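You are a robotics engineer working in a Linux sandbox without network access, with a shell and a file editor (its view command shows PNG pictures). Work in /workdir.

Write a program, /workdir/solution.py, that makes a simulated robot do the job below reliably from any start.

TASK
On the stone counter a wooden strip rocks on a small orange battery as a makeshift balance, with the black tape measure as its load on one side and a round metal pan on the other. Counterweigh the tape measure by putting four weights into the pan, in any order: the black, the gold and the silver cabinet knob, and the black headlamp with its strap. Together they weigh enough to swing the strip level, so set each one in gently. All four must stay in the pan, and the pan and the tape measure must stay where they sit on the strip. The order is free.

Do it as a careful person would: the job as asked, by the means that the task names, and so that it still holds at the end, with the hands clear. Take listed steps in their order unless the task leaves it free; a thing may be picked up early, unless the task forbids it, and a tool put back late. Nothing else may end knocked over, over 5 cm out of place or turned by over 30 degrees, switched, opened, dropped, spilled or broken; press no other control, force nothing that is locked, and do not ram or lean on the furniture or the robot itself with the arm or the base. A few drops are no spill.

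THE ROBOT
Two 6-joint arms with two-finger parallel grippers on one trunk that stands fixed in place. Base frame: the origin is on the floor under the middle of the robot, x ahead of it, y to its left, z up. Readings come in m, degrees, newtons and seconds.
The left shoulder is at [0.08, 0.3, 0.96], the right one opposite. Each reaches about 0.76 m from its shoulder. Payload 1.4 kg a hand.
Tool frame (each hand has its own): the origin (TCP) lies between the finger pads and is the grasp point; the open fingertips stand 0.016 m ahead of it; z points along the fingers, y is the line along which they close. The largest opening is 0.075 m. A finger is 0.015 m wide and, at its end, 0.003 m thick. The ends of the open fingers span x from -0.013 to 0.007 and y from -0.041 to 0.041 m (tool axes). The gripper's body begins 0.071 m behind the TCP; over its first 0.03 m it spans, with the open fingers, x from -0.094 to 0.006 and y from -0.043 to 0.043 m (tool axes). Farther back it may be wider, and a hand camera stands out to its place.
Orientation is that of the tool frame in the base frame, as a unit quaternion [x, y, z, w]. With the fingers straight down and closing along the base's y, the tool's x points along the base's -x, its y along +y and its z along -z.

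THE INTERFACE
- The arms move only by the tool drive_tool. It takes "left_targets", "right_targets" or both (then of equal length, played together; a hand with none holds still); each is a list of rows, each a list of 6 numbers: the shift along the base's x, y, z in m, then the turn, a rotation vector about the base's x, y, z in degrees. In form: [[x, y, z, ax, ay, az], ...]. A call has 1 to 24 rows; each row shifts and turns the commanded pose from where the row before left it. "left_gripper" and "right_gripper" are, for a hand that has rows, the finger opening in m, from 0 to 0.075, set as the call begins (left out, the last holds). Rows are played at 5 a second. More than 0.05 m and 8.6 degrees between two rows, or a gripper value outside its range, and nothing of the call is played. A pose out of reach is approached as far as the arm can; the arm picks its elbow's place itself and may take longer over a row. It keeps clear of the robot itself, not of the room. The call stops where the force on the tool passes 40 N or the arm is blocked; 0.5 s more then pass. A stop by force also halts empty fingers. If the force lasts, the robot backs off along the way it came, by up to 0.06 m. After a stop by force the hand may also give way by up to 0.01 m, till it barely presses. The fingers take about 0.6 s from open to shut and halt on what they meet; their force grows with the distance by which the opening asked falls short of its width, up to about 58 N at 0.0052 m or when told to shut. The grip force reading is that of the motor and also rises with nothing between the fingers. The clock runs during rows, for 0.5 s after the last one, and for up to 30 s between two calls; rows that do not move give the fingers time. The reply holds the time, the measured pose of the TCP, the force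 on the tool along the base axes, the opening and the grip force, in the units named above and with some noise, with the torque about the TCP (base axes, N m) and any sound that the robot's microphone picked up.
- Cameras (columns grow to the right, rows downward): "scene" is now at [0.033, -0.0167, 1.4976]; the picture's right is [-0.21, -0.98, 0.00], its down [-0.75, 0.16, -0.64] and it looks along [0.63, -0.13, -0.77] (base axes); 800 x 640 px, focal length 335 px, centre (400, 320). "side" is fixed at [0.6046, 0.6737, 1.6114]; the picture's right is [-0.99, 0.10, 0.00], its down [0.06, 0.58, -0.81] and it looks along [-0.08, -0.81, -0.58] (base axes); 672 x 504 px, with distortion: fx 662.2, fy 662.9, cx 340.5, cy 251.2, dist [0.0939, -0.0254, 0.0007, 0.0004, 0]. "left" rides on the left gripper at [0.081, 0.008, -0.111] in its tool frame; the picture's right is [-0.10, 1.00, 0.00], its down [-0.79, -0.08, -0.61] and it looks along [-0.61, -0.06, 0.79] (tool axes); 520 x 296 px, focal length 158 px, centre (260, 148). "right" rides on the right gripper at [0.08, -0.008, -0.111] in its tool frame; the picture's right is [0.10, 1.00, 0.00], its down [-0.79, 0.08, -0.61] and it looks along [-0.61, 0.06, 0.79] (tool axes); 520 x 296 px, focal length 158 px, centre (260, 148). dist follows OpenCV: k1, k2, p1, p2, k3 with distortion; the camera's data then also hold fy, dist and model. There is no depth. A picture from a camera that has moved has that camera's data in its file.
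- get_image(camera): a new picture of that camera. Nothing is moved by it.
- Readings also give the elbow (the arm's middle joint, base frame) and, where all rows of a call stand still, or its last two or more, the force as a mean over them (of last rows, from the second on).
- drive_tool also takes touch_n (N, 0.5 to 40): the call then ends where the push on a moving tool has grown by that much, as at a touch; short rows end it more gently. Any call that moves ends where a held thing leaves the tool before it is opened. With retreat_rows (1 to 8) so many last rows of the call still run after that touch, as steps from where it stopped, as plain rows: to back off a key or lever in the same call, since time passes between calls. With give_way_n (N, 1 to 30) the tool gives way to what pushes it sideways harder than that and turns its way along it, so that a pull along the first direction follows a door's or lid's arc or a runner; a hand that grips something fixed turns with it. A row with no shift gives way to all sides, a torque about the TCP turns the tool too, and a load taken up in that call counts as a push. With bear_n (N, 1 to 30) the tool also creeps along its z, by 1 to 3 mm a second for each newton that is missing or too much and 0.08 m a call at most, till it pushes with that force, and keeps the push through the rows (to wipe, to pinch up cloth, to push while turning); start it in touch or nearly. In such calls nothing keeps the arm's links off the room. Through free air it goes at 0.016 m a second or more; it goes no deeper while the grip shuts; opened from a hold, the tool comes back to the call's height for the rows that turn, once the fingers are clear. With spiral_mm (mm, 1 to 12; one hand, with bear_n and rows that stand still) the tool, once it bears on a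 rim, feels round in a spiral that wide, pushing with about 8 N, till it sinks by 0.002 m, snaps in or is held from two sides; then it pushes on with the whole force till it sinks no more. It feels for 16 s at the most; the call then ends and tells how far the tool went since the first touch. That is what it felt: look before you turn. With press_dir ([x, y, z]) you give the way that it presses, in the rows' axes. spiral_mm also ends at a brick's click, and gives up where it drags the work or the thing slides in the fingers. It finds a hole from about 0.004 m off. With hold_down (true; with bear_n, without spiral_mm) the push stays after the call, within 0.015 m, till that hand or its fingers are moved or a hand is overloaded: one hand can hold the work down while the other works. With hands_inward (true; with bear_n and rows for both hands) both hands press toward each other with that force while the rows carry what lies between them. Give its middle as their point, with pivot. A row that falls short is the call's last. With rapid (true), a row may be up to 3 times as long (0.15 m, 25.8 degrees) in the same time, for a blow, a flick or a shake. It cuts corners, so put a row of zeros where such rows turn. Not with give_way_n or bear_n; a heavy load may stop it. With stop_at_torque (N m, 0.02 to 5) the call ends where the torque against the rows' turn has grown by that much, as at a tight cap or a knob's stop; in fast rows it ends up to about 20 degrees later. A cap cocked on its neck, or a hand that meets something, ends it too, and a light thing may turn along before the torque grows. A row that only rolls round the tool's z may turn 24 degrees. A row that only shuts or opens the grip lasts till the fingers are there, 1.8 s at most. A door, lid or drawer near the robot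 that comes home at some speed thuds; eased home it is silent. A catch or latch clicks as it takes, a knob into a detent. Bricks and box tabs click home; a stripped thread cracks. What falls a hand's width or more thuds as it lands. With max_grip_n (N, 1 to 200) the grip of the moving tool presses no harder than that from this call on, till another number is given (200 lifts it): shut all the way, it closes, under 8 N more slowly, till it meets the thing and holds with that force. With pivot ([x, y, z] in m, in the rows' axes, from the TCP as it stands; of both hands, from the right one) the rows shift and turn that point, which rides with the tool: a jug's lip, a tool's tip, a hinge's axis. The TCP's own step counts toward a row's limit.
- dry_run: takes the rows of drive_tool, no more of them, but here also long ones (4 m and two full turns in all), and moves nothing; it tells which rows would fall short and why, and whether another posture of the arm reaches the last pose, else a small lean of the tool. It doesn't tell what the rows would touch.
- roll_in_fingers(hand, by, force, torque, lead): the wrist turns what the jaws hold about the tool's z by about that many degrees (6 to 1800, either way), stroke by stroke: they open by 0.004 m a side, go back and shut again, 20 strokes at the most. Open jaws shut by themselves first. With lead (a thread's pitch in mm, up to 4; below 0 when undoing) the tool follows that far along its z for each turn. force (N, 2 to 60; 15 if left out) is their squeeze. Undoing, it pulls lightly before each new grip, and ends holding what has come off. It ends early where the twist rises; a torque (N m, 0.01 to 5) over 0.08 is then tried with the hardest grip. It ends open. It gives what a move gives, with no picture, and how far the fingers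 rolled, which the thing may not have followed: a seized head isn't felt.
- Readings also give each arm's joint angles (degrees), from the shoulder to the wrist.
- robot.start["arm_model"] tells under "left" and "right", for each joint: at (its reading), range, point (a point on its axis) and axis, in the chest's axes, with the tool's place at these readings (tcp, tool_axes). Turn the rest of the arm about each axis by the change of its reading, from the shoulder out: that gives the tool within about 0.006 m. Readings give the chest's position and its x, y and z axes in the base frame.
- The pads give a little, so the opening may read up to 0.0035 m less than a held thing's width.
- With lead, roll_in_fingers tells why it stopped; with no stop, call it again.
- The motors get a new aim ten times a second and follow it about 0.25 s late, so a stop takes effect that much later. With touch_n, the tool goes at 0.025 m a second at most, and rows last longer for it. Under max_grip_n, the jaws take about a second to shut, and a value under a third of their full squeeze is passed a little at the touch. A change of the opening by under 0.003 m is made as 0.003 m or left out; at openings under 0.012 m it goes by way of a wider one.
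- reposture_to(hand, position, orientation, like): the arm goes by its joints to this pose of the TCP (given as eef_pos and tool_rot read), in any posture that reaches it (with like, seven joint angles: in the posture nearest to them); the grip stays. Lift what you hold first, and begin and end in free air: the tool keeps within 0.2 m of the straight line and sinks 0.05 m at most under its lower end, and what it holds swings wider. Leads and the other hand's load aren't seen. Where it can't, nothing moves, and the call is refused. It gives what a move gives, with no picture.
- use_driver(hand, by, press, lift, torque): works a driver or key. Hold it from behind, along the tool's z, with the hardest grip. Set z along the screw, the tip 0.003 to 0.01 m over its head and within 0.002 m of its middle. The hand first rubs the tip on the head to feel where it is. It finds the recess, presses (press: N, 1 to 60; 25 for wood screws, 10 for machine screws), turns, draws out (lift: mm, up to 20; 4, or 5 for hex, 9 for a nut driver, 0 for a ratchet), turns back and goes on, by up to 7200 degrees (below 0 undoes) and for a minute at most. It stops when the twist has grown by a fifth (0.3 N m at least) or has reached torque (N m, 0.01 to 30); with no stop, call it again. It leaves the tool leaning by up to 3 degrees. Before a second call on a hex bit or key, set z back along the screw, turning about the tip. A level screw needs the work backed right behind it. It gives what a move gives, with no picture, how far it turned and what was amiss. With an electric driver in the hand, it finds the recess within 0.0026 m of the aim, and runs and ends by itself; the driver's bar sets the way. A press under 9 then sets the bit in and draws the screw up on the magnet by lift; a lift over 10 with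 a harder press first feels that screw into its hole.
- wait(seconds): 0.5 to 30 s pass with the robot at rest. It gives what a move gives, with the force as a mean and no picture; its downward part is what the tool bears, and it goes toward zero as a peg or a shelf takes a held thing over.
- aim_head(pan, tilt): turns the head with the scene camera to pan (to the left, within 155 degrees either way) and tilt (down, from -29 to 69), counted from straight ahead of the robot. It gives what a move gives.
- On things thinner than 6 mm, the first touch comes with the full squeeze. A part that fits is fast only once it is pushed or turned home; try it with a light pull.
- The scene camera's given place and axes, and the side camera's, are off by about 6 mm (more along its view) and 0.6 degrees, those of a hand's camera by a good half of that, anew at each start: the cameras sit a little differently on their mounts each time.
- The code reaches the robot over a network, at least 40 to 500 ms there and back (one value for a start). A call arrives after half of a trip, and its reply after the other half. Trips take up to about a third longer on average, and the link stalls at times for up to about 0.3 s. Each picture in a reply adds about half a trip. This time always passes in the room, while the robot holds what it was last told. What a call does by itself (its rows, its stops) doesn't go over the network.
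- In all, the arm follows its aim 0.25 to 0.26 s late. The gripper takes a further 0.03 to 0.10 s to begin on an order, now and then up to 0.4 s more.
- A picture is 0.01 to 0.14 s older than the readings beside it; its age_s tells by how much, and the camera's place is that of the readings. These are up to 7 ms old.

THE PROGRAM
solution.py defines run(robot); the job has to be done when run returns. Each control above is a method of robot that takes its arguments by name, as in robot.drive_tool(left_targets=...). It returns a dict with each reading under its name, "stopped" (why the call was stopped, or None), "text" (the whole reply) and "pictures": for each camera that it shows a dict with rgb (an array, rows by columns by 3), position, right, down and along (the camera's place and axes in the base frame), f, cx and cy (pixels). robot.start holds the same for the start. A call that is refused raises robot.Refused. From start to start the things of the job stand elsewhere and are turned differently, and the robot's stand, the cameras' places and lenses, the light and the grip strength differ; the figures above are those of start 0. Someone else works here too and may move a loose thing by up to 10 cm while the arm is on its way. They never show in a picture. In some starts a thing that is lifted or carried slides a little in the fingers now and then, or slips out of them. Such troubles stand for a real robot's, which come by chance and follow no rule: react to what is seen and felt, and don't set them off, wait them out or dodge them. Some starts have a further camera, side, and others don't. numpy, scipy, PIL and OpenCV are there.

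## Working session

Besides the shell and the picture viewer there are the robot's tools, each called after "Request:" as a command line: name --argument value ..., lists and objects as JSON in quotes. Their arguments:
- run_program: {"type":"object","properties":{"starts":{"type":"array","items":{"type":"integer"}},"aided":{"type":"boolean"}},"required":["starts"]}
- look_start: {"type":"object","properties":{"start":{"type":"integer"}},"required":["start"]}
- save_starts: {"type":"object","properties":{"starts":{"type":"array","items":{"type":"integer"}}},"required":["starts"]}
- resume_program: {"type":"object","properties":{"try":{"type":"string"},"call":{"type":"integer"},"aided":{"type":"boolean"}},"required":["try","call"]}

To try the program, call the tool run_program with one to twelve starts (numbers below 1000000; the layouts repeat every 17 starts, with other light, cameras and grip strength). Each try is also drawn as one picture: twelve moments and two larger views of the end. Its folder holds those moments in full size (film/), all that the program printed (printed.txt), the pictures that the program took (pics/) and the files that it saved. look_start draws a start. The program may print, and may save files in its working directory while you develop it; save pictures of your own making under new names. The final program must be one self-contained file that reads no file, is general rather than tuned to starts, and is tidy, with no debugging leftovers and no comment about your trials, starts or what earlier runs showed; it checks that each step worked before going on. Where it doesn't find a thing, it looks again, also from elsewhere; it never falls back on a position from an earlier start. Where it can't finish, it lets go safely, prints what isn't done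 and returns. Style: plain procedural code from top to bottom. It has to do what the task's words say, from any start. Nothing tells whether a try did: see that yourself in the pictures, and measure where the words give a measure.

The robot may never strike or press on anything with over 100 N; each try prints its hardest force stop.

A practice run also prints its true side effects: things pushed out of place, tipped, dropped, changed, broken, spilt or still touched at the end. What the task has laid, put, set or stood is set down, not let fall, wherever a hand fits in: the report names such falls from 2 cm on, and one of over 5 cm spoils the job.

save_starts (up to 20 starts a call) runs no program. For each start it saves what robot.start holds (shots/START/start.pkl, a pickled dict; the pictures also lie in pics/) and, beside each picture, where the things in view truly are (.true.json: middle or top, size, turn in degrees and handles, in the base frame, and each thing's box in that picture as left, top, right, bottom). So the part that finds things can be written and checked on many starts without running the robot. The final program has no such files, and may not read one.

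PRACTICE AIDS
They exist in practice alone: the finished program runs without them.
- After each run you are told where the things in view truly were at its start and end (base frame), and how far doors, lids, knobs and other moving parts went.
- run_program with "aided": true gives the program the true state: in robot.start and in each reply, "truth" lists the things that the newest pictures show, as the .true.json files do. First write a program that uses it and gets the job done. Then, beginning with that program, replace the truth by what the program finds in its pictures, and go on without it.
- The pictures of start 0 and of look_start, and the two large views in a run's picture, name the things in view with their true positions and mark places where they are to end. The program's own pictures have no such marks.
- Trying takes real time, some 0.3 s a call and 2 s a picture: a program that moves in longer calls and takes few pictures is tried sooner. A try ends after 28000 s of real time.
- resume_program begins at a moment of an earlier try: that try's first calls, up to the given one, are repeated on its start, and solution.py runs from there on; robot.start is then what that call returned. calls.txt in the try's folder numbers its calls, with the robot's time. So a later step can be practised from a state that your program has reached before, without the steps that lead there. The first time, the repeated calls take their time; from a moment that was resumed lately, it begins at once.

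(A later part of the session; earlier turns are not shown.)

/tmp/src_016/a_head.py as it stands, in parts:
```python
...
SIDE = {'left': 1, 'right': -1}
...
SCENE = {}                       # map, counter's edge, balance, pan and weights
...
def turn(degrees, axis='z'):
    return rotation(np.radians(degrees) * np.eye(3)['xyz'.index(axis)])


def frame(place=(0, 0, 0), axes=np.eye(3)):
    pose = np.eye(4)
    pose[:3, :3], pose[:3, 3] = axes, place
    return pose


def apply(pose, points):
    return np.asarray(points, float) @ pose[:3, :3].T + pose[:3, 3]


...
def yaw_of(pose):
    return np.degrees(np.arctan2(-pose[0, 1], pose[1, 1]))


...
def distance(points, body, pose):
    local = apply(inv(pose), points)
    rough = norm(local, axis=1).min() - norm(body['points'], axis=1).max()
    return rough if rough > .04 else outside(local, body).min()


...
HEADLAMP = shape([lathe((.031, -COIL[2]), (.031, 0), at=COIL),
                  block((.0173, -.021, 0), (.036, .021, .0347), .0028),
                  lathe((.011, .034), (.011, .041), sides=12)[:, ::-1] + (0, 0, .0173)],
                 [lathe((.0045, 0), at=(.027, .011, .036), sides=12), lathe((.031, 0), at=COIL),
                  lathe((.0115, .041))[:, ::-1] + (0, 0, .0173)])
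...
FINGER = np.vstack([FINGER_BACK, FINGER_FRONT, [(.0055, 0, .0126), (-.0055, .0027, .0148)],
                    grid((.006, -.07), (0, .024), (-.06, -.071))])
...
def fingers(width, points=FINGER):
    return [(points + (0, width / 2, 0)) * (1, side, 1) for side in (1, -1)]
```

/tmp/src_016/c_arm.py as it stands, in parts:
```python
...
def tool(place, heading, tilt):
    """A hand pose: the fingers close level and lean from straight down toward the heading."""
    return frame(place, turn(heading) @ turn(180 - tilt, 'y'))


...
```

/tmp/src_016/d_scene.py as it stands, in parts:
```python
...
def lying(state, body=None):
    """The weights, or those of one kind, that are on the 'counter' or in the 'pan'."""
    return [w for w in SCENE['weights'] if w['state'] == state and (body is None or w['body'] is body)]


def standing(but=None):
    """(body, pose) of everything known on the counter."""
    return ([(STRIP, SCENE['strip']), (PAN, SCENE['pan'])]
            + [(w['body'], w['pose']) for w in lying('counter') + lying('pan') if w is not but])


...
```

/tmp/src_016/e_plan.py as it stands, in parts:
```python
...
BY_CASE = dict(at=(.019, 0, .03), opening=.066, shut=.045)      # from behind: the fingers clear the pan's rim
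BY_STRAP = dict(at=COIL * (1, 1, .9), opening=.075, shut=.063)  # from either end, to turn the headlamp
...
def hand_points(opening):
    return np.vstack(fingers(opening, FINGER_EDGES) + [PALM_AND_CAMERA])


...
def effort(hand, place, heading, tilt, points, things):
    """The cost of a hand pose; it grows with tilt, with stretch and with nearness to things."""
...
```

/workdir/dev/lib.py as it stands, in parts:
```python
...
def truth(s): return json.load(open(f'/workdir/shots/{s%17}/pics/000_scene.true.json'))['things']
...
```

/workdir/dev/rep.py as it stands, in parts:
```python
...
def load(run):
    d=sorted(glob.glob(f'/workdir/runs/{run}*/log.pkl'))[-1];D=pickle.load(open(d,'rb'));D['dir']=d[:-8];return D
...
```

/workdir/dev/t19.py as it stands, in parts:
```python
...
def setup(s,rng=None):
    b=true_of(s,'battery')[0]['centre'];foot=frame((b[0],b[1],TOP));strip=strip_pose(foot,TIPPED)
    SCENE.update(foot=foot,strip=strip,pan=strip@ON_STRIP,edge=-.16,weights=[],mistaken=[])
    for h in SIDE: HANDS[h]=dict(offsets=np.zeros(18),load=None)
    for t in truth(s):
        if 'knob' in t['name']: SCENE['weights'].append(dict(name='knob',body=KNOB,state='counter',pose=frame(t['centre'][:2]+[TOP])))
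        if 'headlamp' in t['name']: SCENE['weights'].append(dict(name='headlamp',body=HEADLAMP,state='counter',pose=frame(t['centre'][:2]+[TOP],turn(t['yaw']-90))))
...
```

```bash
cd /workdir && cat > dev/t41.py <<'E'
exec(open('/workdir/dev/rep.py').read().split("if __name__")[0])
for d in sorted(glob.glob(f'/workdir/runs/01[3-9]*/log.pkl')):
    run=d.split('/')[-2];D=load(run);L=D['log']
    first=[e[1] for e in L if e[0]=='note' and e[2][0]=='width']
    pos={}
    for e in L:
        if e[0]=='truth':
            for t in e[3]:
                if 'knob' in t['name'] or 'lamp' in t['name']:
                    p=np.array(t['centre'])
                    if t['name'] in pos and norm(p-pos[t['name']][0])>.02 and not any(pos[t['name']][1]-1<=w<=e[1] for w in first) and abs(p[2]-pos[t['name']][0][2])<.002 and p[2]<.94:
                        print(run,f'{e[1]:.0f}',t['name'],pos[t['name']][0],pos[t['name']][2],'->',p,t['yaw'],round(norm(p-pos[t['name']][0]),3))
                    pos[t['name']]=(p,e[1],t['yaw'])
E
python3 dev/t41.py; python3 dev/t19.py; python3 - <<'E'
exec(open('/workdir/dev/lib.py').read())
for t in truth(36): print(t['name'],t['centre'],t.get('size'),t.get('yaw'))
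E
```

```text
013_start17 10 cabinet knob [ 0.583 -0.084  0.928] 121.0 -> [ 0.599 -0.151  0.928] -164.0 0.069
013_start17 10 cabinet knob [ 0.599 -0.151  0.928] -164.0 -> [ 0.61  -0.317  0.928] -93.0 0.166
013_start17 10 cabinet knob [ 0.61  -0.317  0.928] -93.0 -> [ 0.583 -0.084  0.928] 121.0 0.235
013_start17 10 cabinet knob [ 0.583 -0.084  0.928] 121.0 -> [ 0.599 -0.151  0.928] -164.0 0.069
013_start17 10 cabinet knob [ 0.599 -0.151  0.928] -164.0 -> [ 0.61  -0.317  0.928] -93.0 0.166
013_start17 20 cabinet knob [ 0.61  -0.317  0.928] -93.0 -> [ 0.583 -0.084  0.928] 121.0 0.235
013_start17 20 cabinet knob [ 0.583 -0.084  0.928] 121.0 -> [ 0.599 -0.151  0.928] -164.0 0.069
013_start17 20 cabinet knob [ 0.599 -0.151  0.928] -164.0 -> [ 0.61  -0.317  0.928] -93.0 0.166
013_start17 20 cabinet knob [ 0.61  -0.317  0.928] -93.0 -> [ 0.583 -0.084  0.928] 121.0 0.235
013_start17 20 cabinet knob [ 0.583 -0.084  0.928] 121.0 -> [ 0.599 -0.151  0.928] -164.0 0.069
013_start17 20 cabinet knob [ 0.599 -0.151  0.928] -164.0 -> [ 0.61  -0.317  0.928] -93.0 0.166
013_start17 31 cabinet knob [ 0.61  -0.317  0.928] -93.0 -> [ 0.583 -0.084  0.928] 121.0 0.235
013_start17 31 cabinet knob [ 0.583 -0.084  0.928] 121.0 -> [ 0.599 -0.151  0.928] -164.0 0.069
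013_start17 31 cabinet knob [ 0.599 -0.151  0.928] -164.0 -> [ 0.61  -0.317  0.928] -93.0 0.166
013_start17 31 cabinet knob [ 0.61  -0.317  0.928] -93.0 -> [ 0.583 -0.084  0.928] 121.0 0.235
013_start17 31 cabinet knob [ 0.583 -0.084  0.928] 121.0 -> [ 0.599 -0.151  0.928] -164.0 0.069
013_start17 31 cabinet knob [ 0.599 -0.151  0.928] -164.0 -> [ 0.61  -0.317  0.928] -93.0 0.166
013_start17 49 cabinet knob [ 0.61  -0.317  0.928] -93.0 -> [ 0.583 -0.084  0.928] 121.0 0.235
013_start17 49 cabinet knob [ 0.583 -0.084  0.928] 121.0 -> [ 0.599 -0.151  0.928] -164.0 0.069
013_start17 49 cabinet knob [ 0.599 -0.151  0.928] -164.0 -> [ 0.61  -0.317  0.928] -93.0 0.166
013_start17 52 cabinet knob [ 0.61  -0.317  0.928] -93.0 -> [ 0.583 -0.084  0.928] 121.0 0.235
013_start17 52 cabinet knob [ 0.583 -0.084  0.928] 121.0 -> [ 0.599 -0.151  0.928] -164.0 0.069
013_start17 52 cabinet knob [ 0.599 -0.151  0.928] -164.0 -> [ 0.61  -0.317  0.928] -93.0 0.166
013_start17 60 cabinet knob [ 0.61  -0.317  0.928] -93.0 -> [ 0.583 -0.084  0.928] 121.0 0.235
013_start17 60 cabinet knob [ 0.583 -0.084  0.928] 121.0 -> [ 0.599 -0.151  0.928] -164.0 0.069
013_start17 60 cabinet knob [ 0.599 -0.151  0.928] -164.0 -> [ 0.61  -0.317  0.928] -93.0 0.166
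013_start17 66 cabinet knob [ 0.583 -0.084  0.928] 121.0 -> [ 0.599 -0.151  0.928] -164.0 0.069
013_start17 66 cabinet knob [ 0.599 -0.151  0.928] -164.0 -> [ 0.61  -0.317  0.928] -93.0 0.166
013_start17 70 cabinet knob [ 0.61  -0.317  0.928] -93.0 -> [ 0.583 -0.084  0.928] 121.0 0.235
013_start17 70 cabinet knob [ 0.583 -0.084  0.928] 121.0 -> [ 0.599 -0.151  0.928] -164.0 0.069
013_start17 70 cabinet knob [ 0.599 -0.151  0.928] -164.0 -> [ 0.61  -0.317  0.928] -93.0 0.166
013_start17 76 cabinet knob [ 0.61  -0.317  0.928] -93.0 -> [ 0.583 -0.084  0.928] 121.0 0.235
013_start17 76 cabinet knob [ 0.583 -0.084  0.928] 121.0 -> [ 0.599 -0.151  0.928] -164.0 0.069
013_start17 76 cabinet knob [ 0.599 -0.151  0.928] -164.0 -> [ 0.61  -0.317  0.928] -93.0 0.166
013_start17 79 cabinet knob [ 0.61  -0.317  0.928] -93.0 -> [ 0.583 -0.084  0.928] 121.0 0.235
013_start17 79 cabinet knob [ 0.583 -0.084  0.928] 121.0 -> [ 0.599 -0.151  0.928] -164.0 0.069
013_start17 79 cabinet knob [ 0.599 -0.151  0.928] -164.0 -> [ 0.61  -0.317  0.928] -93.0 0.166
013_start17 82 cabinet knob [ 0.61  -0.317  0.928] -93.0 -> [ 0.583 -0.084  0.928] 121.0 0.235
013_start17 82 cabinet knob [ 0.583 -0.084  0.928] 121.0 -> [ 0.599 -0.151  0.928] -164.0 0.069
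013_start17 82 cabinet knob [ 0.599 -0.151  0.928] -164.0 -> [ 0.61  -0.317  0.928] -93.0 0.166
013_start17 96 cabinet knob [ 0.61  -0.317  0.928] -93.0 -> [ 0.583 -0.084  0.928] 121.0 0.235
013_start17 96 cabinet knob [ 0.583 -0.084  0.928] 121.0 -> [ 0.599 -0.151  0.928] -164.0 0.069
013_start17 96 cabinet knob [ 0.599 -0.151  0.928] -164.0 -> [ 0.61  -0.317  0.928] -93.0 0.166
013_start17 104 cabinet knob [ 0.61  -0.317  0.928] -93.0 -> [ 0.583 -0.084  0.928] 121.0 0.235
013_start17 104 cabinet knob [ 0.583 -0.084  0.928] 121.0 -> [ 0.599 -0.151  0.928] -164.0 0.069
013_start17 104 cabinet knob [ 0.599 -0.151  0.928] -164.0 -> [ 0.61  -0.317  0.928] -93.0 0.166
013_start17 107 cabinet knob [ 0.61  -0.317  0.928] -93.0 -> [ 0.583 -0.084  0.928] 121.0 0.235
013_start17 107 cabinet knob [ 0.583 -0.084  0.928] 121.0 -> [ 0.599 -0.151  0.928] -164.0 0.069
013_start17 107 cabinet knob [ 0.599 -0.151  0.928] -164.0 -> [ 0.61  -0.317  0.928] -93.0 0.166
013_start17 113 cabinet knob [ 0.61  -0.317  0.928] -93.0 -> [ 0.583 -0.084  0.928] 121.0 0.235
013_start17 113 cabinet knob [ 0.583 -0.084  0.928] 121.0 -> [ 0.599 -0.151  0.928] -164.0 0.069
013_start17 113 cabinet knob [ 0.599 -0.151  0.928] -164.0 -> [ 0.61  -0.317  0.928] -93.0 0.166
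013_start17 117 cabinet knob [ 0.61  -0.317  0.928] -93.0 -> [ 0.583 -0.084  0.928] 121.0 0.235
013_start17 117 cabinet knob [ 0.583 -0.084  0.928] 121.0 -> [ 0.599 -0.151  0.928] -164.0 0.069
013_start17 117 cabinet knob [ 0.599 -0.151  0.928] -164.0 -> [ 0.61  -0.317  0.928] -93.0 0.166
013_start17 124 cabinet knob [ 0.61  -0.317  0.928] -93.0 -> [ 0.583 -0.084  0.928] 121.0 0.235
013_start17 124 cabinet knob [ 0.583 -0.084  0.928] 121.0 -> [ 0.599 -0.151  0.928] -164.0 0.069
013_start17 124 cabinet knob [ 0.599 -0.151  0.928] -164.0 -> [ 0.61  -0.317  0.928] -93.0 0.166
013_start17 128 cabinet knob [ 0.61  -0.317  0.928] -93.0 -> [ 0.583 -0.084  0.928] 121.0 0.235
013_start17 128 cabinet knob [ 0.583 -0.084  0.928] 121.0 -> [ 0.599 -0.151  0.928] -164.0 0.069
013_start17 128 cabinet knob [ 0.599 -0.151  0.928] -164.0 -> [ 0.61  -0.317  0.928] -93.0 0.166
013_start17 135 cabinet knob [ 0.61  -0.317  0.928] -93.0 -> [ 0.583 -0.084  0.928] 121.0 0.235
013_start17 135 cabinet knob [ 0.583 -0.084  0.928] 121.0 -> [ 0.599 -0.151  0.928] -164.0 0.069
013_start17 135 cabinet knob [ 0.599 -0.151  0.928] -164.0 -> [ 0.61  -0.317  0.928] -93.0 0.166
013_start17 141 cabinet knob [ 0.599 -0.151  0.928] -164.0 -> [ 0.61  -0.317  0.928] -93.0 0.166
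013_start17 144 cabinet knob [ 0.599 -0.151  0.928] -164.0 -> [ 0.61  -0.317  0.928] -93.0 0.166
013_start17 150 cabinet knob [ 0.599 -0.151  0.928] -164.0 -> [ 0.61  -0.317  0.928] -93.0 0.166
013_start17 164 cabinet knob [ 0.599 -0.151  0.928] -164.0 -> [ 0.61  -0.317  0.928] -93.0 0.166
013_start17 170 cabinet knob [ 0.599 -0.151  0.928] -164.0 -> [ 0.61  -0.317  0.928] -93.0 0.166
013_start17 173 cabinet knob [ 0.599 -0.151  0.928] -164.0 -> [ 0.61  -0.317  0.928] -93.0 0.166
013_start17 181 cabinet knob [ 0.599 -0.151  0.928] -164.0 -> [ 0.61  -0.317  0.928] -93.0 0.166
013_start17 186 cabinet knob [ 0.599 -0.151  0.928] -164.0 -> [ 0.61  -0.317  0.928] -93.0 0.166
013_start17 194 cabinet knob [ 0.599 -0.151  0.928] -164.0 -> [ 0.61  -0.317  0.928] -93.0 0.166
013_start18 9 cabinet knob [ 0.554 -0.011  0.928] -96.0 -> [ 0.551 -0.161  0.928] 13.0 0.15
013_start18 9 cabinet knob [ 0.551 -0.161  0.928] 13.0 -> [ 0.529 -0.237  0.928] -32.0 0.079
013_start18 9 cabinet knob [ 0.529 -0.237  0.928] -32.0 -> [ 0.554 -0.011  0.928] -96.0 0.227
013_start18 9 cabinet knob [ 0.554 -0.011  0.928] -96.0 -> [ 0.551 -0.161  0.928] 13.0 0.15
013_start18 9 cabinet knob [ 0.551 -0.161  0.928] 13.0 -> [ 0.529 -0.237  0.928] -32.0 0.079
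013_start18 19 cabinet knob [ 0.529 -0.237  0.928] -32.0 -> [ 0.554 -0.011  0.928] -96.0 0.227
013_start18 19 cabinet knob [ 0.554 -0.011  0.928] -96.0 -> [ 0.551 -0.161  0.928] 13.0 0.15
013_start18 19 cabinet knob [ 0.551 -0.161  0.928] 13.0 -> [ 0.529 -0.237  0.928] -32.0 0.079
013_start18 19 cabinet knob [ 0.529 -0.237  0.928] -32.0 -> [ 0.554 -0.011  0.928] -96.0 0.227
013_start18 19 cabinet knob [ 0.554 -0.011  0.928] -96.0 -> [ 0.551 -0.161  0.928] 13.0 0.15
013_start18 19 cabinet knob [ 0.551 -0.161  0.928] 13.0 -> [ 0.529 -0.237  0.928] -32.0 0.079
013_start18 28 cabinet knob [ 0.529 -0.237  0.928] -32.0 -> [ 0.554 -0.011  0.928] -96.0 0.227
013_start18 28 cabinet knob [ 0.554 -0.011  0.928] -96.0 -> [ 0.551 -0.161  0.928] 13.0 0.15
013_start18 28 cabinet knob [ 0.551 -0.161  0.928] 13.0 -> [ 0.529 -0.237  0.928] -32.0 0.079
013_start18 28 cabinet knob [ 0.529 -0.237  0.928] -32.0 -> [ 0.554 -0.011  0.928] -96.0 0.227
013_start18 28 cabinet knob [ 0.554 -0.011  0.928] -96.0 -> [ 0.551 -0.161  0.928] 13.0 0.15
013_start18 28 cabinet knob [ 0.551 -0.161  0.928] 13.0 -> [ 0.529 -0.237  0.928] -32.0 0.079
013_start18 49 cabinet knob [ 0.529 -0.237  0.928] -32.0 -> [ 0.554 -0.011  0.928] -96.0 0.227
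013_start18 49 cabinet knob [ 0.554 -0.011  0.928] -96.0 -> [ 0.551 -0.161  0.928] 13.0 0.15
013_start18 49 cabinet knob [ 0.551 -0.161  0.928] 13.0 -> [ 0.529 -0.237  0.928] -32.0 0.079
013_start18 49 headlamp [0.557 0.06  0.933] -90.0 -> [0.582 0.044 0.933] -87.0 0.03
013_start18 52 cabinet knob [ 0.529 -0.237  0.928] -32.0 -> [ 0.554 -0.011  0.928] -96.0 0.227
013_start18 52 cabinet knob [ 0.554 -0.011  0.928] -96.0 -> [ 0.551 -0.161  0.928] 13.0 0.15
013_start18 52 cabinet knob [ 0.551 -0.161  0.928] 13.0 -> [ 0.529 -0.237  0.928] -32.0 0.079
013_start18 58 cabinet knob [ 0.529 -0.237  0.928] -32.0 -> [ 0.554 -0.011  0.928] -96.0 0.227
013_start18 58 cabinet knob [ 0.554 -0.011  0.928] -96.0 -> [ 0.551 -0.161  0.928] 13.0 0.15
013_start18 58 cabinet knob [ 0.551 -0.161  0.928] 13.0 -> [ 0.529 -0.237  0.928] -32.0 0.079
013_start18 63 cabinet knob [ 0.554 -0.011  0.928] -96.0 -> [ 0.551 -0.161  0.928] 13.0 0.15
013_start18 63 cabinet knob [ 0.551 -0.161  0.928] 13.0 -> [ 0.529 -0.237  0.928] -32.0 0.079
013_start18 73 cabinet knob [ 0.529 -0.237  0.928] -32.0 -> [ 0.554 -0.011  0.928] -96.0 0.227
013_start18 73 cabinet knob [ 0.554 -0.011  0.928] -96.0 -> [ 0.551 -0.161  0.928] 13.0 0.15
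013_start18 73 cabinet knob [ 0.551 -0.161  0.928] 13.0 -> [ 0.529 -0.237  0.928] -32.0 0.079
013_start18 91 cabinet knob [ 0.529 -0.237  0.928] -32.0 -> [ 0.554 -0.011  0.928] -96.0 0.227
013_start18 91 cabinet knob [ 0.554 -0.011  0.928] -96.0 -> [ 0.551 -0.161  0.928] 13.0 0.15
013_start18 91 cabinet knob [ 0.551 -0.161  0.928] 13.0 -> [ 0.529 -0.237  0.928] -32.0 0.079
013_start18 101 cabinet knob [ 0.529 -0.237  0.928] -32.0 -> [ 0.554 -0.011  0.928] -96.0 0.227
013_start18 101 cabinet knob [ 0.554 -0.011  0.928] -96.0 -> [ 0.551 -0.161  0.928] 13.0 0.15
013_start18 101 cabinet knob [ 0.551 -0.161  0.928] 13.0 -> [ 0.529 -0.237  0.928] -32.0 0.079
013_start18 108 cabinet knob [ 0.529 -0.237  0.928] -32.0 -> [ 0.554 -0.011  0.928] -96.0 0.227
013_start18 108 cabinet knob [ 0.554 -0.011  0.928] -96.0 -> [ 0.551 -0.161  0.928] 13.0 0.15
013_start18 108 cabinet knob [ 0.551 -0.161  0.928] 13.0 -> [ 0.529 -0.237  0.928] -32.0 0.079
013_start18 112 cabinet knob [ 0.529 -0.237  0.928] -32.0 -> [ 0.554 -0.011  0.928] -96.0 0.227
013_start18 112 cabinet knob [ 0.554 -0.011  0.928] -96.0 -> [ 0.551 -0.161  0.928] 13.0 0.15
013_start18 112 cabinet knob [ 0.551 -0.161  0.928] 13.0 -> [ 0.529 -0.237  0.928] -32.0 0.079
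013_start18 121 cabinet knob [ 0.529 -0.237  0.928] -32.0 -> [ 0.554 -0.011  0.928] -96.0 0.227
013_start18 121 cabinet knob [ 0.554 -0.011  0.928] -96.0 -> [ 0.551 -0.161  0.928] 13.0 0.15
013_start18 121 cabinet knob [ 0.551 -0.161  0.928] 13.0 -> [ 0.529 -0.237  0.928] -32.0 0.079
013_start18 139 cabinet knob [ 0.529 -0.237  0.928] -32.0 -> [ 0.554 -0.011  0.928] -96.0 0.227
013_start18 139 cabinet knob [ 0.554 -0.011  0.928] -96.0 -> [ 0.551 -0.161  0.928] 13.0 0.15
013_start18 139 cabinet knob [ 0.551 -0.161  0.928] 13.0 -> [ 0.529 -0.237  0.928] -32.0 0.079
013_start18 142 cabinet knob [ 0.529 -0.237  0.928] -32.0 -> [ 0.554 -0.011  0.928] -96.0 0.227
013_start18 142 cabinet knob [ 0.554 -0.011  0.928] -96.0 -> [ 0.551 -0.161  0.928] 13.0 0.15
013_start18 142 cabinet knob [ 0.551 -0.161  0.928] 13.0 -> [ 0.529 -0.237  0.928] -32.0 0.079
013_start18 149 cabinet knob [ 0.529 -0.237  0.928] -32.0 -> [ 0.554 -0.011  0.928] -96.0 0.227
013_start18 149 cabinet knob [ 0.554 -0.011  0.928] -96.0 -> [ 0.551 -0.161  0.928] 13.0 0.15
013_start18 149 cabinet knob [ 0.551 -0.161  0.928] 13.0 -> [ 0.529 -0.237  0.928] -32.0 0.079
013_start18 154 cabinet knob [ 0.554 -0.011  0.928] -96.0 -> [ 0.551 -0.161  0.928] 13.0 0.15
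013_start18 154 cabinet knob [ 0.551 -0.161  0.928] 13.0 -> [ 0.529 -0.237  0.928] -32.0 0.079
013_start18 164 cabinet knob [ 0.529 -0.237  0.928] -32.0 -> [ 0.554 -0.011  0.928] -96.0 0.227
013_start18 164 cabinet knob [ 0.554 -0.011  0.928] -96.0 -> [ 0.551 -0.161  0.928] 13.0 0.15
013_start18 164 cabinet knob [ 0.551 -0.161  0.928] 13.0 -> [ 0.529 -0.237  0.928] -32.0 0.079
013_start18 167 cabinet knob [ 0.529 -0.237  0.928] -32.0 -> [ 0.554 -0.011  0.928] -96.0 0.227
013_start18 167 cabinet knob [ 0.554 -0.011  0.928] -96.0 -> [ 0.551 -0.161  0.928] 13.0 0.15
013_start18 167 cabinet knob [ 0.551 -0.161  0.928] 13.0 -> [ 0.529 -0.237  0.928] -32.0 0.079
013_start18 179 cabinet knob [ 0.529 -0.237  0.928] -32.0 -> [ 0.554 -0.011  0.928] -96.0 0.227
013_start18 179 cabinet knob [ 0.554 -0.011  0.928] -96.0 -> [ 0.551 -0.161  0.928] 13.0 0.15
013_start18 179 cabinet knob [ 0.551 -0.161  0.928] 13.0 -> [ 0.529 -0.237  0.928] -32.0 0.079
013_start18 192 cabinet knob [ 0.529 -0.237  0.928] -32.0 -> [ 0.554 -0.011  0.928] -96.0 0.227
013_start18 192 cabinet knob [ 0.554 -0.011  0.928] -96.0 -> [ 0.551 -0.161  0.928] 13.0 0.15
013_start18 192 cabinet knob [ 0.551 -0.161  0.928] 13.0 -> [ 0.529 -0.237  0.928] -32.0 0.079
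013_start18 195 cabinet knob [ 0.529 -0.237  0.928] -32.0 -> [ 0.554 -0.011  0.928] -96.0 0.227
013_start18 195 cabinet knob [ 0.554 -0.011  0.928] -96.0 -> [ 0.551 -0.161  0.928] 13.0 0.15
013_start18 195 cabinet knob [ 0.551 -0.161  0.928] 13.0 -> [ 0.529 -0.237  0.928] -32.0 0.079
013_start18 221 cabinet knob [ 0.529 -0.237  0.928] -32.0 -> [ 0.554 -0.011  0.928] -96.0 0.227
013_start18 221 cabinet knob [ 0.554 -0.011  0.928] -96.0 -> [ 0.551 -0.161  0.928] 13.0 0.15
013_start18 221 cabinet knob [ 0.551 -0.161  0.928] 13.0 -> [ 0.529 -0.237  0.928] -32.0 0.079
013_start18 225 cabinet knob [ 0.529 -0.237  0.928] -32.0 -> [ 0.554 -0.011  0.928] -96.0 0.227
013_start18 225 cabinet knob [ 0.554 -0.011  0.928] -96.0 -> [ 0.551 -0.161  0.928] 13.0 0.15
013_start18 225 cabinet knob [ 0.551 -0.161  0.928] 13.0 -> [ 0.529 -0.237  0.928] -32.0 0.079
013_start18 234 cabinet knob [ 0.529 -0.237  0.928] -32.0 -> [ 0.554 -0.011  0.928] -96.0 0.227
013_start18 234 cabinet knob [ 0.554 -0.011  0.928] -96.0 -> [ 0.551 -0.161  0.928] 13.0 0.15
013_start18 234 cabinet knob [ 0.551 -0.161  0.928] 13.0 -> [ 0.529 -0.237  0.928] -32.0 0.079
013_start18 254 cabinet knob [ 0.529 -0.237  0.928] -32.0 -> [ 0.554 -0.011  0.928] -96.0 0.227
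013_start18 254 cabinet knob [ 0.554 -0.011  0.928] -96.0 -> [ 0.551 -0.161  0.928] 13.0 0.15
013_start18 254 cabinet knob [ 0.551 -0.161  0.928] 13.0 -> [ 0.529 -0.237  0.928] -32.0 0.079
< truncated lines 159-5834 >
...inet knob [ 0.514 -0.123  0.928] 76.0 -> [ 0.55  -0.18   0.928] 78.0 0.067
017_start41 324 cabinet knob [ 0.55  -0.18   0.928] 78.0 -> [ 0.556 -0.008  0.928] -167.0 0.172
017_start41 324 cabinet knob [ 0.556 -0.008  0.928] -167.0 -> [ 0.514 -0.123  0.928] 76.0 0.122
017_start41 324 cabinet knob [ 0.514 -0.123  0.928] 76.0 -> [ 0.55  -0.18   0.928] 78.0 0.067
017_start41 329 cabinet knob [ 0.55  -0.18   0.928] 78.0 -> [ 0.556 -0.008  0.928] -167.0 0.172
017_start41 329 cabinet knob [ 0.556 -0.008  0.928] -167.0 -> [ 0.514 -0.123  0.928] 76.0 0.122
017_start41 329 cabinet knob [ 0.514 -0.123  0.928] 76.0 -> [ 0.55  -0.18   0.928] 78.0 0.067
017_start41 332 cabinet knob [ 0.55  -0.18   0.928] 78.0 -> [ 0.556 -0.008  0.928] -167.0 0.172
017_start41 332 cabinet knob [ 0.556 -0.008  0.928] -167.0 -> [ 0.514 -0.123  0.928] 76.0 0.122
017_start41 332 cabinet knob [ 0.514 -0.123  0.928] 76.0 -> [ 0.55  -0.18   0.928] 78.0 0.067
017_start41 340 cabinet knob [ 0.55  -0.18   0.928] 78.0 -> [ 0.556 -0.008  0.928] -167.0 0.172
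017_start41 340 cabinet knob [ 0.556 -0.008  0.928] -167.0 -> [ 0.514 -0.123  0.928] 76.0 0.122
017_start41 340 cabinet knob [ 0.514 -0.123  0.928] 76.0 -> [ 0.55  -0.18   0.928] 78.0 0.067
017_start41 343 cabinet knob [ 0.55  -0.18   0.928] 78.0 -> [ 0.556 -0.008  0.928] -167.0 0.172
017_start41 343 cabinet knob [ 0.556 -0.008  0.928] -167.0 -> [ 0.514 -0.123  0.928] 76.0 0.122
017_start41 343 cabinet knob [ 0.514 -0.123  0.928] 76.0 -> [ 0.55  -0.18   0.928] 78.0 0.067
017_start41 378 cabinet knob [ 0.55  -0.18   0.928] 78.0 -> [ 0.556 -0.008  0.928] -167.0 0.172
017_start41 378 cabinet knob [ 0.556 -0.008  0.928] -167.0 -> [ 0.514 -0.123  0.928] 76.0 0.122
017_start41 378 cabinet knob [ 0.514 -0.123  0.928] 76.0 -> [ 0.55  -0.18   0.928] 78.0 0.067
017_start41 381 cabinet knob [ 0.55  -0.18   0.928] 78.0 -> [ 0.556 -0.008  0.928] -167.0 0.172
017_start41 381 cabinet knob [ 0.556 -0.008  0.928] -167.0 -> [ 0.514 -0.123  0.928] 76.0 0.122
017_start41 381 cabinet knob [ 0.514 -0.123  0.928] 76.0 -> [ 0.55  -0.18   0.928] 78.0 0.067
017_start41 387 cabinet knob [ 0.55  -0.18   0.928] 78.0 -> [ 0.556 -0.008  0.928] -167.0 0.172
017_start41 387 cabinet knob [ 0.556 -0.008  0.928] -167.0 -> [ 0.514 -0.123  0.928] 76.0 0.122
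017_start41 387 cabinet knob [ 0.514 -0.123  0.928] 76.0 -> [ 0.55  -0.18   0.928] 78.0 0.067
017_start41 392 cabinet knob [ 0.556 -0.008  0.928] -167.0 -> [ 0.514 -0.123  0.928] 76.0 0.122
017_start41 392 cabinet knob [ 0.514 -0.123  0.928] 76.0 -> [ 0.55  -0.18   0.928] 78.0 0.067
017_start41 397 cabinet knob [ 0.55  -0.18   0.928] 78.0 -> [ 0.556 -0.008  0.928] -167.0 0.172
017_start41 397 cabinet knob [ 0.556 -0.008  0.928] -167.0 -> [ 0.514 -0.123  0.928] 76.0 0.122
017_start41 397 cabinet knob [ 0.514 -0.123  0.928] 76.0 -> [ 0.55  -0.18   0.928] 78.0 0.067
017_start41 407 cabinet knob [ 0.55  -0.18   0.928] 78.0 -> [ 0.556 -0.008  0.928] -167.0 0.172
017_start41 407 cabinet knob [ 0.556 -0.008  0.928] -167.0 -> [ 0.514 -0.123  0.928] 76.0 0.122
017_start41 407 cabinet knob [ 0.514 -0.123  0.928] 76.0 -> [ 0.55  -0.18   0.928] 78.0 0.067
017_start41 415 cabinet knob [ 0.55  -0.18   0.928] 78.0 -> [ 0.556 -0.008  0.928] -167.0 0.172
017_start41 415 cabinet knob [ 0.556 -0.008  0.928] -167.0 -> [ 0.514 -0.123  0.928] 76.0 0.122
017_start41 415 cabinet knob [ 0.514 -0.123  0.928] 76.0 -> [ 0.55  -0.18   0.928] 78.0 0.067
017_start41 418 cabinet knob [ 0.55  -0.18   0.928] 78.0 -> [ 0.556 -0.008  0.928] -167.0 0.172
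017_start41 418 cabinet knob [ 0.556 -0.008  0.928] -167.0 -> [ 0.514 -0.123  0.928] 76.0 0.122
017_start41 418 cabinet knob [ 0.514 -0.123  0.928] 76.0 -> [ 0.55  -0.18   0.928] 78.0 0.067
017_start41 425 cabinet knob [ 0.55  -0.18   0.928] 78.0 -> [ 0.556 -0.008  0.928] -167.0 0.172
017_start41 425 cabinet knob [ 0.556 -0.008  0.928] -167.0 -> [ 0.514 -0.123  0.928] 76.0 0.122
017_start41 425 cabinet knob [ 0.514 -0.123  0.928] 76.0 -> [ 0.55  -0.18   0.928] 78.0 0.067
017_start41 432 cabinet knob [ 0.556 -0.008  0.928] -167.0 -> [ 0.514 -0.123  0.928] 76.0 0.122
017_start41 432 cabinet knob [ 0.514 -0.123  0.928] 76.0 -> [ 0.55  -0.18   0.928] 78.0 0.067
017_start41 436 cabinet knob [ 0.55  -0.18   0.928] 78.0 -> [ 0.556 -0.008  0.928] -167.0 0.172
017_start41 436 cabinet knob [ 0.556 -0.008  0.928] -167.0 -> [ 0.514 -0.123  0.928] 76.0 0.122
017_start41 436 cabinet knob [ 0.514 -0.123  0.928] 76.0 -> [ 0.55  -0.18   0.928] 78.0 0.067
017_start41 441 cabinet knob [ 0.55  -0.18   0.928] 78.0 -> [ 0.556 -0.008  0.928] -167.0 0.172
017_start41 441 cabinet knob [ 0.556 -0.008  0.928] -167.0 -> [ 0.514 -0.123  0.928] 76.0 0.122
017_start41 441 cabinet knob [ 0.514 -0.123  0.928] 76.0 -> [ 0.55  -0.18   0.928] 78.0 0.067
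017_start41 460 cabinet knob [ 0.55  -0.18   0.928] 78.0 -> [ 0.556 -0.008  0.928] -167.0 0.172
017_start41 460 cabinet knob [ 0.556 -0.008  0.928] -167.0 -> [ 0.514 -0.123  0.928] 76.0 0.122
017_start41 460 cabinet knob [ 0.514 -0.123  0.928] 76.0 -> [ 0.55  -0.18   0.928] 78.0 0.067
017_start41 464 cabinet knob [ 0.55  -0.18   0.928] 78.0 -> [ 0.556 -0.008  0.928] -167.0 0.172
017_start41 464 cabinet knob [ 0.556 -0.008  0.928] -167.0 -> [ 0.514 -0.123  0.928] 76.0 0.122
017_start41 464 cabinet knob [ 0.514 -0.123  0.928] 76.0 -> [ 0.55  -0.18   0.928] 78.0 0.067
017_start41 471 cabinet knob [ 0.55  -0.18   0.928] 78.0 -> [ 0.556 -0.008  0.928] -167.0 0.172
017_start41 471 cabinet knob [ 0.556 -0.008  0.928] -167.0 -> [ 0.514 -0.123  0.928] 76.0 0.122
017_start41 471 cabinet knob [ 0.514 -0.123  0.928] 76.0 -> [ 0.55  -0.18   0.928] 78.0 0.067
017_start41 477 cabinet knob [ 0.514 -0.123  0.928] 76.0 -> [ 0.55  -0.18   0.928] 78.0 0.067
017_start41 480 cabinet knob [ 0.514 -0.123  0.928] 76.0 -> [ 0.55  -0.18   0.928] 78.0 0.067
017_start41 486 cabinet knob [ 0.514 -0.123  0.928] 76.0 -> [ 0.55  -0.18   0.928] 78.0 0.067
017_start41 502 cabinet knob [ 0.514 -0.123  0.928] 76.0 -> [ 0.55  -0.18   0.928] 78.0 0.067
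017_start41 505 cabinet knob [ 0.514 -0.123  0.928] 76.0 -> [ 0.55  -0.18   0.928] 78.0 0.067
017_start41 518 cabinet knob [ 0.514 -0.123  0.928] 76.0 -> [ 0.55  -0.18   0.928] 78.0 0.067
017_start42 8 cabinet knob [ 0.57  -0.031  0.928] 83.0 -> [ 0.549 -0.165  0.928] 17.0 0.136
017_start42 8 cabinet knob [ 0.549 -0.165  0.928] 17.0 -> [ 0.567 -0.305  0.928] -41.0 0.141
017_start42 8 cabinet knob [ 0.567 -0.305  0.928] -41.0 -> [ 0.57  -0.031  0.928] 83.0 0.274
017_start42 8 cabinet knob [ 0.57  -0.031  0.928] 83.0 -> [ 0.549 -0.165  0.928] 17.0 0.136
017_start42 8 cabinet knob [ 0.549 -0.165  0.928] 17.0 -> [ 0.567 -0.305  0.928] -41.0 0.141
017_start42 19 cabinet knob [ 0.567 -0.305  0.928] -41.0 -> [ 0.57  -0.031  0.928] 83.0 0.274
017_start42 19 cabinet knob [ 0.57  -0.031  0.928] 83.0 -> [ 0.549 -0.165  0.928] 17.0 0.136
017_start42 19 cabinet knob [ 0.549 -0.165  0.928] 17.0 -> [ 0.567 -0.305  0.928] -41.0 0.141
017_start42 19 cabinet knob [ 0.567 -0.305  0.928] -41.0 -> [ 0.57  -0.031  0.928] 83.0 0.274
017_start42 19 cabinet knob [ 0.57  -0.031  0.928] 83.0 -> [ 0.549 -0.165  0.928] 17.0 0.136
017_start42 19 cabinet knob [ 0.549 -0.165  0.928] 17.0 -> [ 0.567 -0.305  0.928] -41.0 0.141
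017_start42 22 cabinet knob [ 0.567 -0.305  0.928] -41.0 -> [ 0.57  -0.031  0.928] 83.0 0.274
017_start42 22 cabinet knob [ 0.57  -0.031  0.928] 83.0 -> [ 0.549 -0.165  0.928] 17.0 0.136
017_start42 22 cabinet knob [ 0.549 -0.165  0.928] 17.0 -> [ 0.567 -0.305  0.928] -41.0 0.141
017_start42 30 cabinet knob [ 0.567 -0.305  0.928] -41.0 -> [ 0.57  -0.031  0.928] 83.0 0.274
017_start42 30 cabinet knob [ 0.57  -0.031  0.928] 83.0 -> [ 0.549 -0.165  0.928] 17.0 0.136
017_start42 30 cabinet knob [ 0.549 -0.165  0.928] 17.0 -> [ 0.567 -0.305  0.928] -41.0 0.141
017_start42 30 cabinet knob [ 0.567 -0.305  0.928] -41.0 -> [ 0.57  -0.031  0.928] 83.0 0.274
017_start42 30 cabinet knob [ 0.57  -0.031  0.928] 83.0 -> [ 0.549 -0.165  0.928] 17.0 0.136
017_start42 30 cabinet knob [ 0.549 -0.165  0.928] 17.0 -> [ 0.567 -0.305  0.928] -41.0 0.141
017_start42 34 cabinet knob [ 0.567 -0.305  0.928] -41.0 -> [ 0.57  -0.031  0.928] 83.0 0.274
017_start42 34 cabinet knob [ 0.57  -0.031  0.928] 83.0 -> [ 0.549 -0.165  0.928] 17.0 0.136
017_start42 34 cabinet knob [ 0.549 -0.165  0.928] 17.0 -> [ 0.567 -0.305  0.928] -41.0 0.141
017_start42 68 cabinet knob [ 0.567 -0.305  0.928] -41.0 -> [ 0.57  -0.031  0.928] 83.0 0.274
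017_start42 68 cabinet knob [ 0.57  -0.031  0.928] 83.0 -> [ 0.549 -0.165  0.928] 17.0 0.136
017_start42 68 cabinet knob [ 0.549 -0.165  0.928] 17.0 -> [ 0.567 -0.305  0.928] -41.0 0.141
017_start42 71 cabinet knob [ 0.567 -0.305  0.928] -41.0 -> [ 0.57  -0.031  0.928] 83.0 0.274
017_start42 71 cabinet knob [ 0.57  -0.031  0.928] 83.0 -> [ 0.549 -0.165  0.928] 17.0 0.136
017_start42 71 cabinet knob [ 0.549 -0.165  0.928] 17.0 -> [ 0.567 -0.305  0.928] -41.0 0.141
017_start42 79 cabinet knob [ 0.567 -0.305  0.928] -41.0 -> [ 0.57  -0.031  0.928] 83.0 0.274
017_start42 79 cabinet knob [ 0.57  -0.031  0.928] 83.0 -> [ 0.549 -0.165  0.928] 17.0 0.136
017_start42 79 cabinet knob [ 0.549 -0.165  0.928] 17.0 -> [ 0.567 -0.305  0.928] -41.0 0.141
017_start42 85 cabinet knob [ 0.57  -0.031  0.928] 83.0 -> [ 0.549 -0.165  0.928] 17.0 0.136
017_start42 85 cabinet knob [ 0.549 -0.165  0.928] 17.0 -> [ 0.567 -0.305  0.928] -41.0 0.141
017_start42 88 cabinet knob [ 0.567 -0.305  0.928] -41.0 -> [ 0.57  -0.031  0.928] 83.0 0.274
017_start42 88 cabinet knob [ 0.57  -0.031  0.928] 83.0 -> [ 0.549 -0.165  0.928] 17.0 0.136
017_start42 88 cabinet knob [ 0.549 -0.165  0.928] 17.0 -> [ 0.567 -0.305  0.928] -41.0 0.141
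017_start42 95 cabinet knob [ 0.567 -0.305  0.928] -41.0 -> [ 0.57  -0.031  0.928] 83.0 0.274
017_start42 95 cabinet knob [ 0.57  -0.031  0.928] 83.0 -> [ 0.549 -0.165  0.928] 17.0 0.136
017_start42 95 cabinet knob [ 0.549 -0.165  0.928] 17.0 -> [ 0.567 -0.305  0.928] -41.0 0.141
017_start42 117 cabinet knob [ 0.567 -0.305  0.928] -41.0 -> [ 0.57  -0.031  0.928] 83.0 0.274
017_start42 117 cabinet knob [ 0.57  -0.031  0.928] 83.0 -> [ 0.549 -0.165  0.928] 17.0 0.136
017_start42 117 cabinet knob [ 0.549 -0.165  0.928] 17.0 -> [ 0.567 -0.305  0.928] -41.0 0.141
017_start42 120 cabinet knob [ 0.567 -0.305  0.928] -41.0 -> [ 0.57  -0.031  0.928] 83.0 0.274
017_start42 120 cabinet knob [ 0.57  -0.031  0.928] 83.0 -> [ 0.549 -0.165  0.928] 17.0 0.136
017_start42 120 cabinet knob [ 0.549 -0.165  0.928] 17.0 -> [ 0.567 -0.305  0.928] -41.0 0.141
017_start42 125 cabinet knob [ 0.567 -0.305  0.928] -41.0 -> [ 0.57  -0.031  0.928] 83.0 0.274
017_start42 125 cabinet knob [ 0.57  -0.031  0.928] 83.0 -> [ 0.549 -0.165  0.928] 17.0 0.136
017_start42 125 cabinet knob [ 0.549 -0.165  0.928] 17.0 -> [ 0.567 -0.305  0.928] -41.0 0.141
017_start42 130 cabinet knob [ 0.549 -0.165  0.928] 17.0 -> [ 0.567 -0.305  0.928] -41.0 0.141
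017_start42 134 cabinet knob [ 0.549 -0.165  0.928] 17.0 -> [ 0.567 -0.305  0.928] -41.0 0.141
017_start42 139 cabinet knob [ 0.549 -0.165  0.928] 17.0 -> [ 0.567 -0.305  0.928] -41.0 0.141
017_start42 155 cabinet knob [ 0.549 -0.165  0.928] 17.0 -> [ 0.567 -0.305  0.928] -41.0 0.141
017_start42 158 cabinet knob [ 0.549 -0.165  0.928] 17.0 -> [ 0.567 -0.305  0.928] -41.0 0.141
017_start42 165 cabinet knob [ 0.549 -0.165  0.928] 17.0 -> [ 0.567 -0.305  0.928] -41.0 0.141
0 11s Lh h22 t67 r24 b53 | Lk h-40 t65 r22 b62 | Lk h-40 t68 r23 b40 | Rk h-0 t45 r20 b68>y-0.08 h20 | Lk h-30 t65 r22 b52
1 31s Lh h-30 t45 r15 b62>y0.26 h60 yaw-90 | Lh h-60 t40 r14 b50>y0.32 h20 yaw-10 | Lh h-10 t55 r22 b85 | Lk h-30 t53 r21 b69 | Lk h-40 t62 r22 b45 | Rk h10 t45 r20 b91>y-0.08 h20 | Lk h-40 t53 r21 b49
2 17s Lh h-57 t35 r14 b50>y0.13 h-7 yaw-37 | Lh h-37 t53 r20 b76 | Lk h-30 t52 r20 b78 | Lk h-30 t52 r20 b62 | Lk h-30 t61 r18 b37
3 19s Rh h71 t45 r15 b53>y0.02 h-9 yaw11 | Lh h11 t47 r21 b57 | Lk h-40 t46 r20 b64 | Lk h-30 t55 r14 b47 | Lk h-50 t55 r17 b37
4 21s Lh h-30 t45 r15 b78>y0.26 h70 yaw-80 | Lh h-80 t47 r21 b45 | Lk h-40 t46 r20 b58 | Lk h-40 t55 r21 b48 | Rk h10 t45 r19 b87>y-0.13 h20 | Lk h-40 t52 r20 b50
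5 35s Lh h-20 t45 r15 b72>y0.26 h60 yaw-90 | Lh h-60 t40 r14 b50>y0.32 h20 yaw-10 | Lh h-10 t55 r22 b85 | Lk h-30 t56 r21 b48 | Lk h-40 t56 r21 b46 | Rk h-0 t45 r20 b81>y-0.08 h20 | Lk h-40 t53 r21 b49
6 21s Lh h-55 t50 r11 b53>y0.06 h-5 yaw-35 | Lh h-35 t55 r22 b76 | Lk h-40 t53 r21 b67 | Lk h-30 t56 r21 b45 | Rk h-0 t45 r20 b82>y-0.08 h20 | Lk h-40 t53 r21 b49
7 28s Lh h-30 t40 r13 b52>y0.21 h50 yaw-100 | Lh h-70 t45 r15 b48>y0.32 h20 yaw-10 | Lh h-10 t55 r22 b85 | Lk h-30 t53 r21 b69 | Lk h-40 t53 r21 b54 | Lk h-40 t62 r22 b37
8 15s Lh h-8 t55 r12 b62 | Lk h-30 t53 r21 b59 | Lk h-40 t62 r22 b44 | Rk h-0 t45 r20 b82>y-0.08 h20 | Lk h-40 t53 r21 b49
9 39s Rh h45 t50 r14 b55>y0.01 h65 yaw-85 | Lh h-55 t45 r15 b50>y0.01 h-5 yaw-35 | Lh h-35 t57 r23 b71 | Lk h-40 t59 r18 b48 | Lk h-30 t65 r20 b28 | Rk h-10 t45 r20 b85>y-0.08 h20 | Lk h-40 t56 r21 b55
10 15s Lh h-73 t53 r13 b64 | Lk h-30 t52 r20 b80 | Lk h-40 t52 r20 b55 | Rk h10 t45 r20 b71>y-0.08 h20 | Lk h-40 t52 r20 b47
11 36s Rh h23 t50 r15 b57>y0.01 h63 yaw-87 | Lh h-57 t45 r15 b49>y0.01 h-7 yaw-37 | Lh h-37 t57 r23 b71 | Lk h-30 t59 r17 b44 | Lk h-30 t65 r18 b28 | Rk h-10 t45 r20 b75>y-0.08 h20 | Lk h-40 t56 r21 b55
12 33s Lh h-23 t55 r16 b45>y0.26 h57 yaw-93 | Lh h-63 t50 r14 b43>y0.27 h17 yaw-13 | Lh h-13 t67 r16 b85 | Lk h-30 t68 r12 b30 | Rk h10 t45 r20 b54>y-0.08 h20 | Lk h-30 t65 r22 b52 | Rk h-0 t45 r20 b72>y-0.08 h20 | Lk h-30 t65 r22 b52
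13 33s Lh h-32 t45 r15 b55>y0.26 h58 yaw-92 | Lh h-62 t40 r14 b48>y0.27 h8 yaw-22 | Lh h-22 t57 r23 b86 | Lk h-20 t62 r15 b47 | Lk h-50 t62 r22 b43 | Rk h-0 t45 r18 b74>y-0.08 h20 | Lk h-40 t56 r21 b55
14 14s Lh h-84 t47 r11 b58 | Lk h-40 t46 r20 b68 | Lk h-20 t55 r16 b45 | Rk h-0 t45 r13 b82>y-0.13 h20 | Lk h-40 t52 r20 b50
15 35s Lh h-34 t45 r15 b50>y0.26 h56 yaw-94 | Lh h-64 t40 r14 b46>y0.32 h16 yaw-14 | Lh h-14 t55 r22 b84 | Lk h-40 t53 r21 b48 | Lk h-40 t56 r21 b47 | Rk h-0 t45 r17 b70>y-0.08 h20 | Lk h-40 t53 r21 b49
16 37s Rh h54 t50 r14 b40>y-0.04 h64 yaw-86 | Lh h-56 t55 r14 b46>y-0.04 h-6 yaw-36 | Lh h-36 t67 r16 b59 | Rk h10 t50 r20 b54>y-0.08 h20 | Lk h-30 t65 r22 b52 | Rk h10 t45 r20 b75>y-0.08 h20 | Lk h-30 t65 r22 b52 | Rk h-0 t45 r20 b62>y-0.08 h20 | Lk h-30 t65 r22 b52
cabinet knob [0.541, 0.031, 0.928] [0.032, 0.032, 0.026] 28.0
drain pan [0.66, 0.2, 0.98] [0.116, 0.11, 0.046] -90.0
cabinet knob [0.557, -0.032, 0.928] [0.032, 0.032, 0.026] 137.0
cabinet knob [0.582, -0.136, 0.928] [0.032, 0.032, 0.026] -177.0
headlamp [0.554, 0.128, 0.933] [0.066, 0.083, 0.036] 3.0
tape measure [0.66, -0.14, 0.953] [0.08, 0.076, 0.04] -90.0
cap nut [0.731, 0.414, 0.919] [0.01, 0.01, 0.009] -90.0
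cap nut [0.722, 0.437, 0.919] [0.01, 0.01, 0.009] -90.0
nine volt battery [0.66, 0.02, 0.923] [0.048, 0.026, 0.017] 0.0
marked trim strip [0.66, 0.019, 0.939] [0.5, 0.05, 0.012] -90.0
lamp bracket [0.801, 0.376, 0.935] [0.1, 0.1, 0.04] -70.0
```

```bash
cd /workdir && sed -i "s/if 'knob' in t\['name'\] or 'lamp' in t\['name'\]:/if t['name']=='headlamp':/" dev/t41.py && python3 dev/t41.py | head -30; nproc; cmp <(cat src/[a-y]_*.py dev/hooks.py) solution.py && echo same
```

```text
013_start18 49 headlamp [0.557 0.06  0.933] -90.0 -> [0.582 0.044 0.933] -87.0 0.03
014_start21 33 headlamp [0.507 0.06  0.933] -90.0 -> [0.531 0.113 0.933] -89.0 0.058
014_start31 32 headlamp [0.501 0.092 0.933] 6.0 -> [0.499 0.031 0.933] 8.0 0.061
015_start26 119 headlamp [0.563 0.008 0.933] 6.0 -> [0.559 0.091 0.933] 8.0 0.083
015_start27 32 headlamp [0.534 0.128 0.933] 17.0 -> [0.579 0.09  0.933] 16.0 0.059
015_start29 70 headlamp [0.618 0.002 0.933] -83.0 -> [0.596 0.071 0.933] -87.0 0.072
015_start34 171 headlamp [0.588 0.037 0.933] 112.0 -> [0.57  0.025 0.933] 112.0 0.022
015_start34 662 headlamp [0.584 0.031 0.933] 105.0 -> [0.56  0.021 0.933] 103.0 0.026
017_start36 73 headlamp [0.554 0.128 0.933] 3.0 -> [0.574 0.195 0.933] 3.0 0.07
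017_start41 101 headlamp [0.553 0.06  0.933] -93.0 -> [0.552 0.1   0.933] -71.0 0.04
2
same
```

```bash
cd /workdir && cat > dev/t42.py <<'E'
exec(open('/workdir/dev/t19.py').read().split("if __name__")[0])
rng=np.random.default_rng(0)
G={'strap2':(BY_STRAP,np.r_[-2:3,16:21]),'strap3':(BY_STRAP,[-3,3,15,21]),'case':(dict(BY_CASE,at=(.024,0,.03),opening=.062),[0]),'front':(dict(at=(.03,0,.03),opening=.062),[18]),
   'edge':(dict(at=(.0267,0,.039),opening=.04),[9,27])}
res=[]
while len(res)<400:
    s=rng.integers(17);setup(s);w=lying('counter',HEADLAMP)[0]
    a,r=rng.uniform(0,2*np.pi),rng.uniform(.05,.1)
    w['pose']=frame(w['pose'][:3,3]+(r*np.cos(a),r*np.sin(a),0),turn(yaw_of(w['pose'])+rng.uniform(-4,4)))
    x,y,_=apply(inv(SCENE['foot']),w['pose'][:3,3])
    if x<-.16+.035 or x>-.03: continue
    if min(distance(apply(w['pose'],HEADLAMP['points']),*t) for t in standing(w))<.003: continue
    row={}
    for things,tag in((standing()[:2],''),(standing(w),'+k')):
      for n,(g,tw) in G.items():
        tips=np.vstack(fingers(g['opening'],FINGER[[0,1,5,6,7]]));best=np.inf
        for hand in SIDE:
            for tilt in range(30,66,5):
                up=tool((0,0,0),0,tilt)[2,:3];P=np.vstack([hand_points(g['opening']),tips+.02*up,tips+.04*up])
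                for k in tw: best=min(best,effort(hand,apply(w['pose'],g['at']),yaw_of(w['pose'])+10*k,tilt,P,things))
        row[n+tag]=best
    res.append((s,x,y,yaw_of(w['pose']),row))
for combo in(['strap2'],['strap2','strap3'],['strap2','case'],['strap2','case','front'],['strap2','case','edge'],list(G)):
    print(combo,[ (np.mean([min(r[4][n+tag] for n in combo)==np.inf for r in res]).round(3),np.mean([min(r[4][n+tag] for n in combo)>100 for r in res]).round(3)) for tag in('','+k')])
bad=[r for r in res if min(r[4][n] for n in G)==np.inf]
for r in bad[:25]: print(r[0],np.round(np.array(r[1:3])*1e3),round(r[3]))
E
time python3 dev/t42.py
```

```text
['strap2'] [(np.float64(0.225), np.float64(0.272)), (np.float64(0.232), np.float64(0.292))]
['strap2', 'strap3'] [(np.float64(0.175), np.float64(0.208)), (np.float64(0.178), np.float64(0.225))]
['strap2', 'case'] [(np.float64(0.225), np.float64(0.272)), (np.float64(0.232), np.float64(0.292))]
['strap2', 'case', 'front'] [(np.float64(0.17), np.float64(0.21)), (np.float64(0.185), np.float64(0.23))]
['strap2', 'case', 'edge'] [(np.float64(0.055), np.float64(0.07)), (np.float64(0.055), np.float64(0.07))]
['strap2', 'strap3', 'case', 'front', 'edge'] [(np.float64(0.045), np.float64(0.05)), (np.float64(0.045), np.float64(0.05))]
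3 [-59. 143.] 87
3 [-61. 115.] 92
14 [-68. 183.] -81
2 [-73. 172.] -86
14 [-53. 192.] -84
10 [-65. 165.] -76
14 [-62. 155.] -83
14 [-65. 203.] -85
2 [-68. 165.] -88
11 [-61. 174.] -129
14 [-54. 189.] -87
14 [-53. 172.] -87
11 [-60. 174.] -131
2 [-69. 165.] -83
3 [-60. 124.] 88
14 [-67. 197.] -87
14 [-60. 195.] -86
3 [-65. 126.] 89
real	1m44.829s
user	1m44.257s
sys	0m0.199s
```

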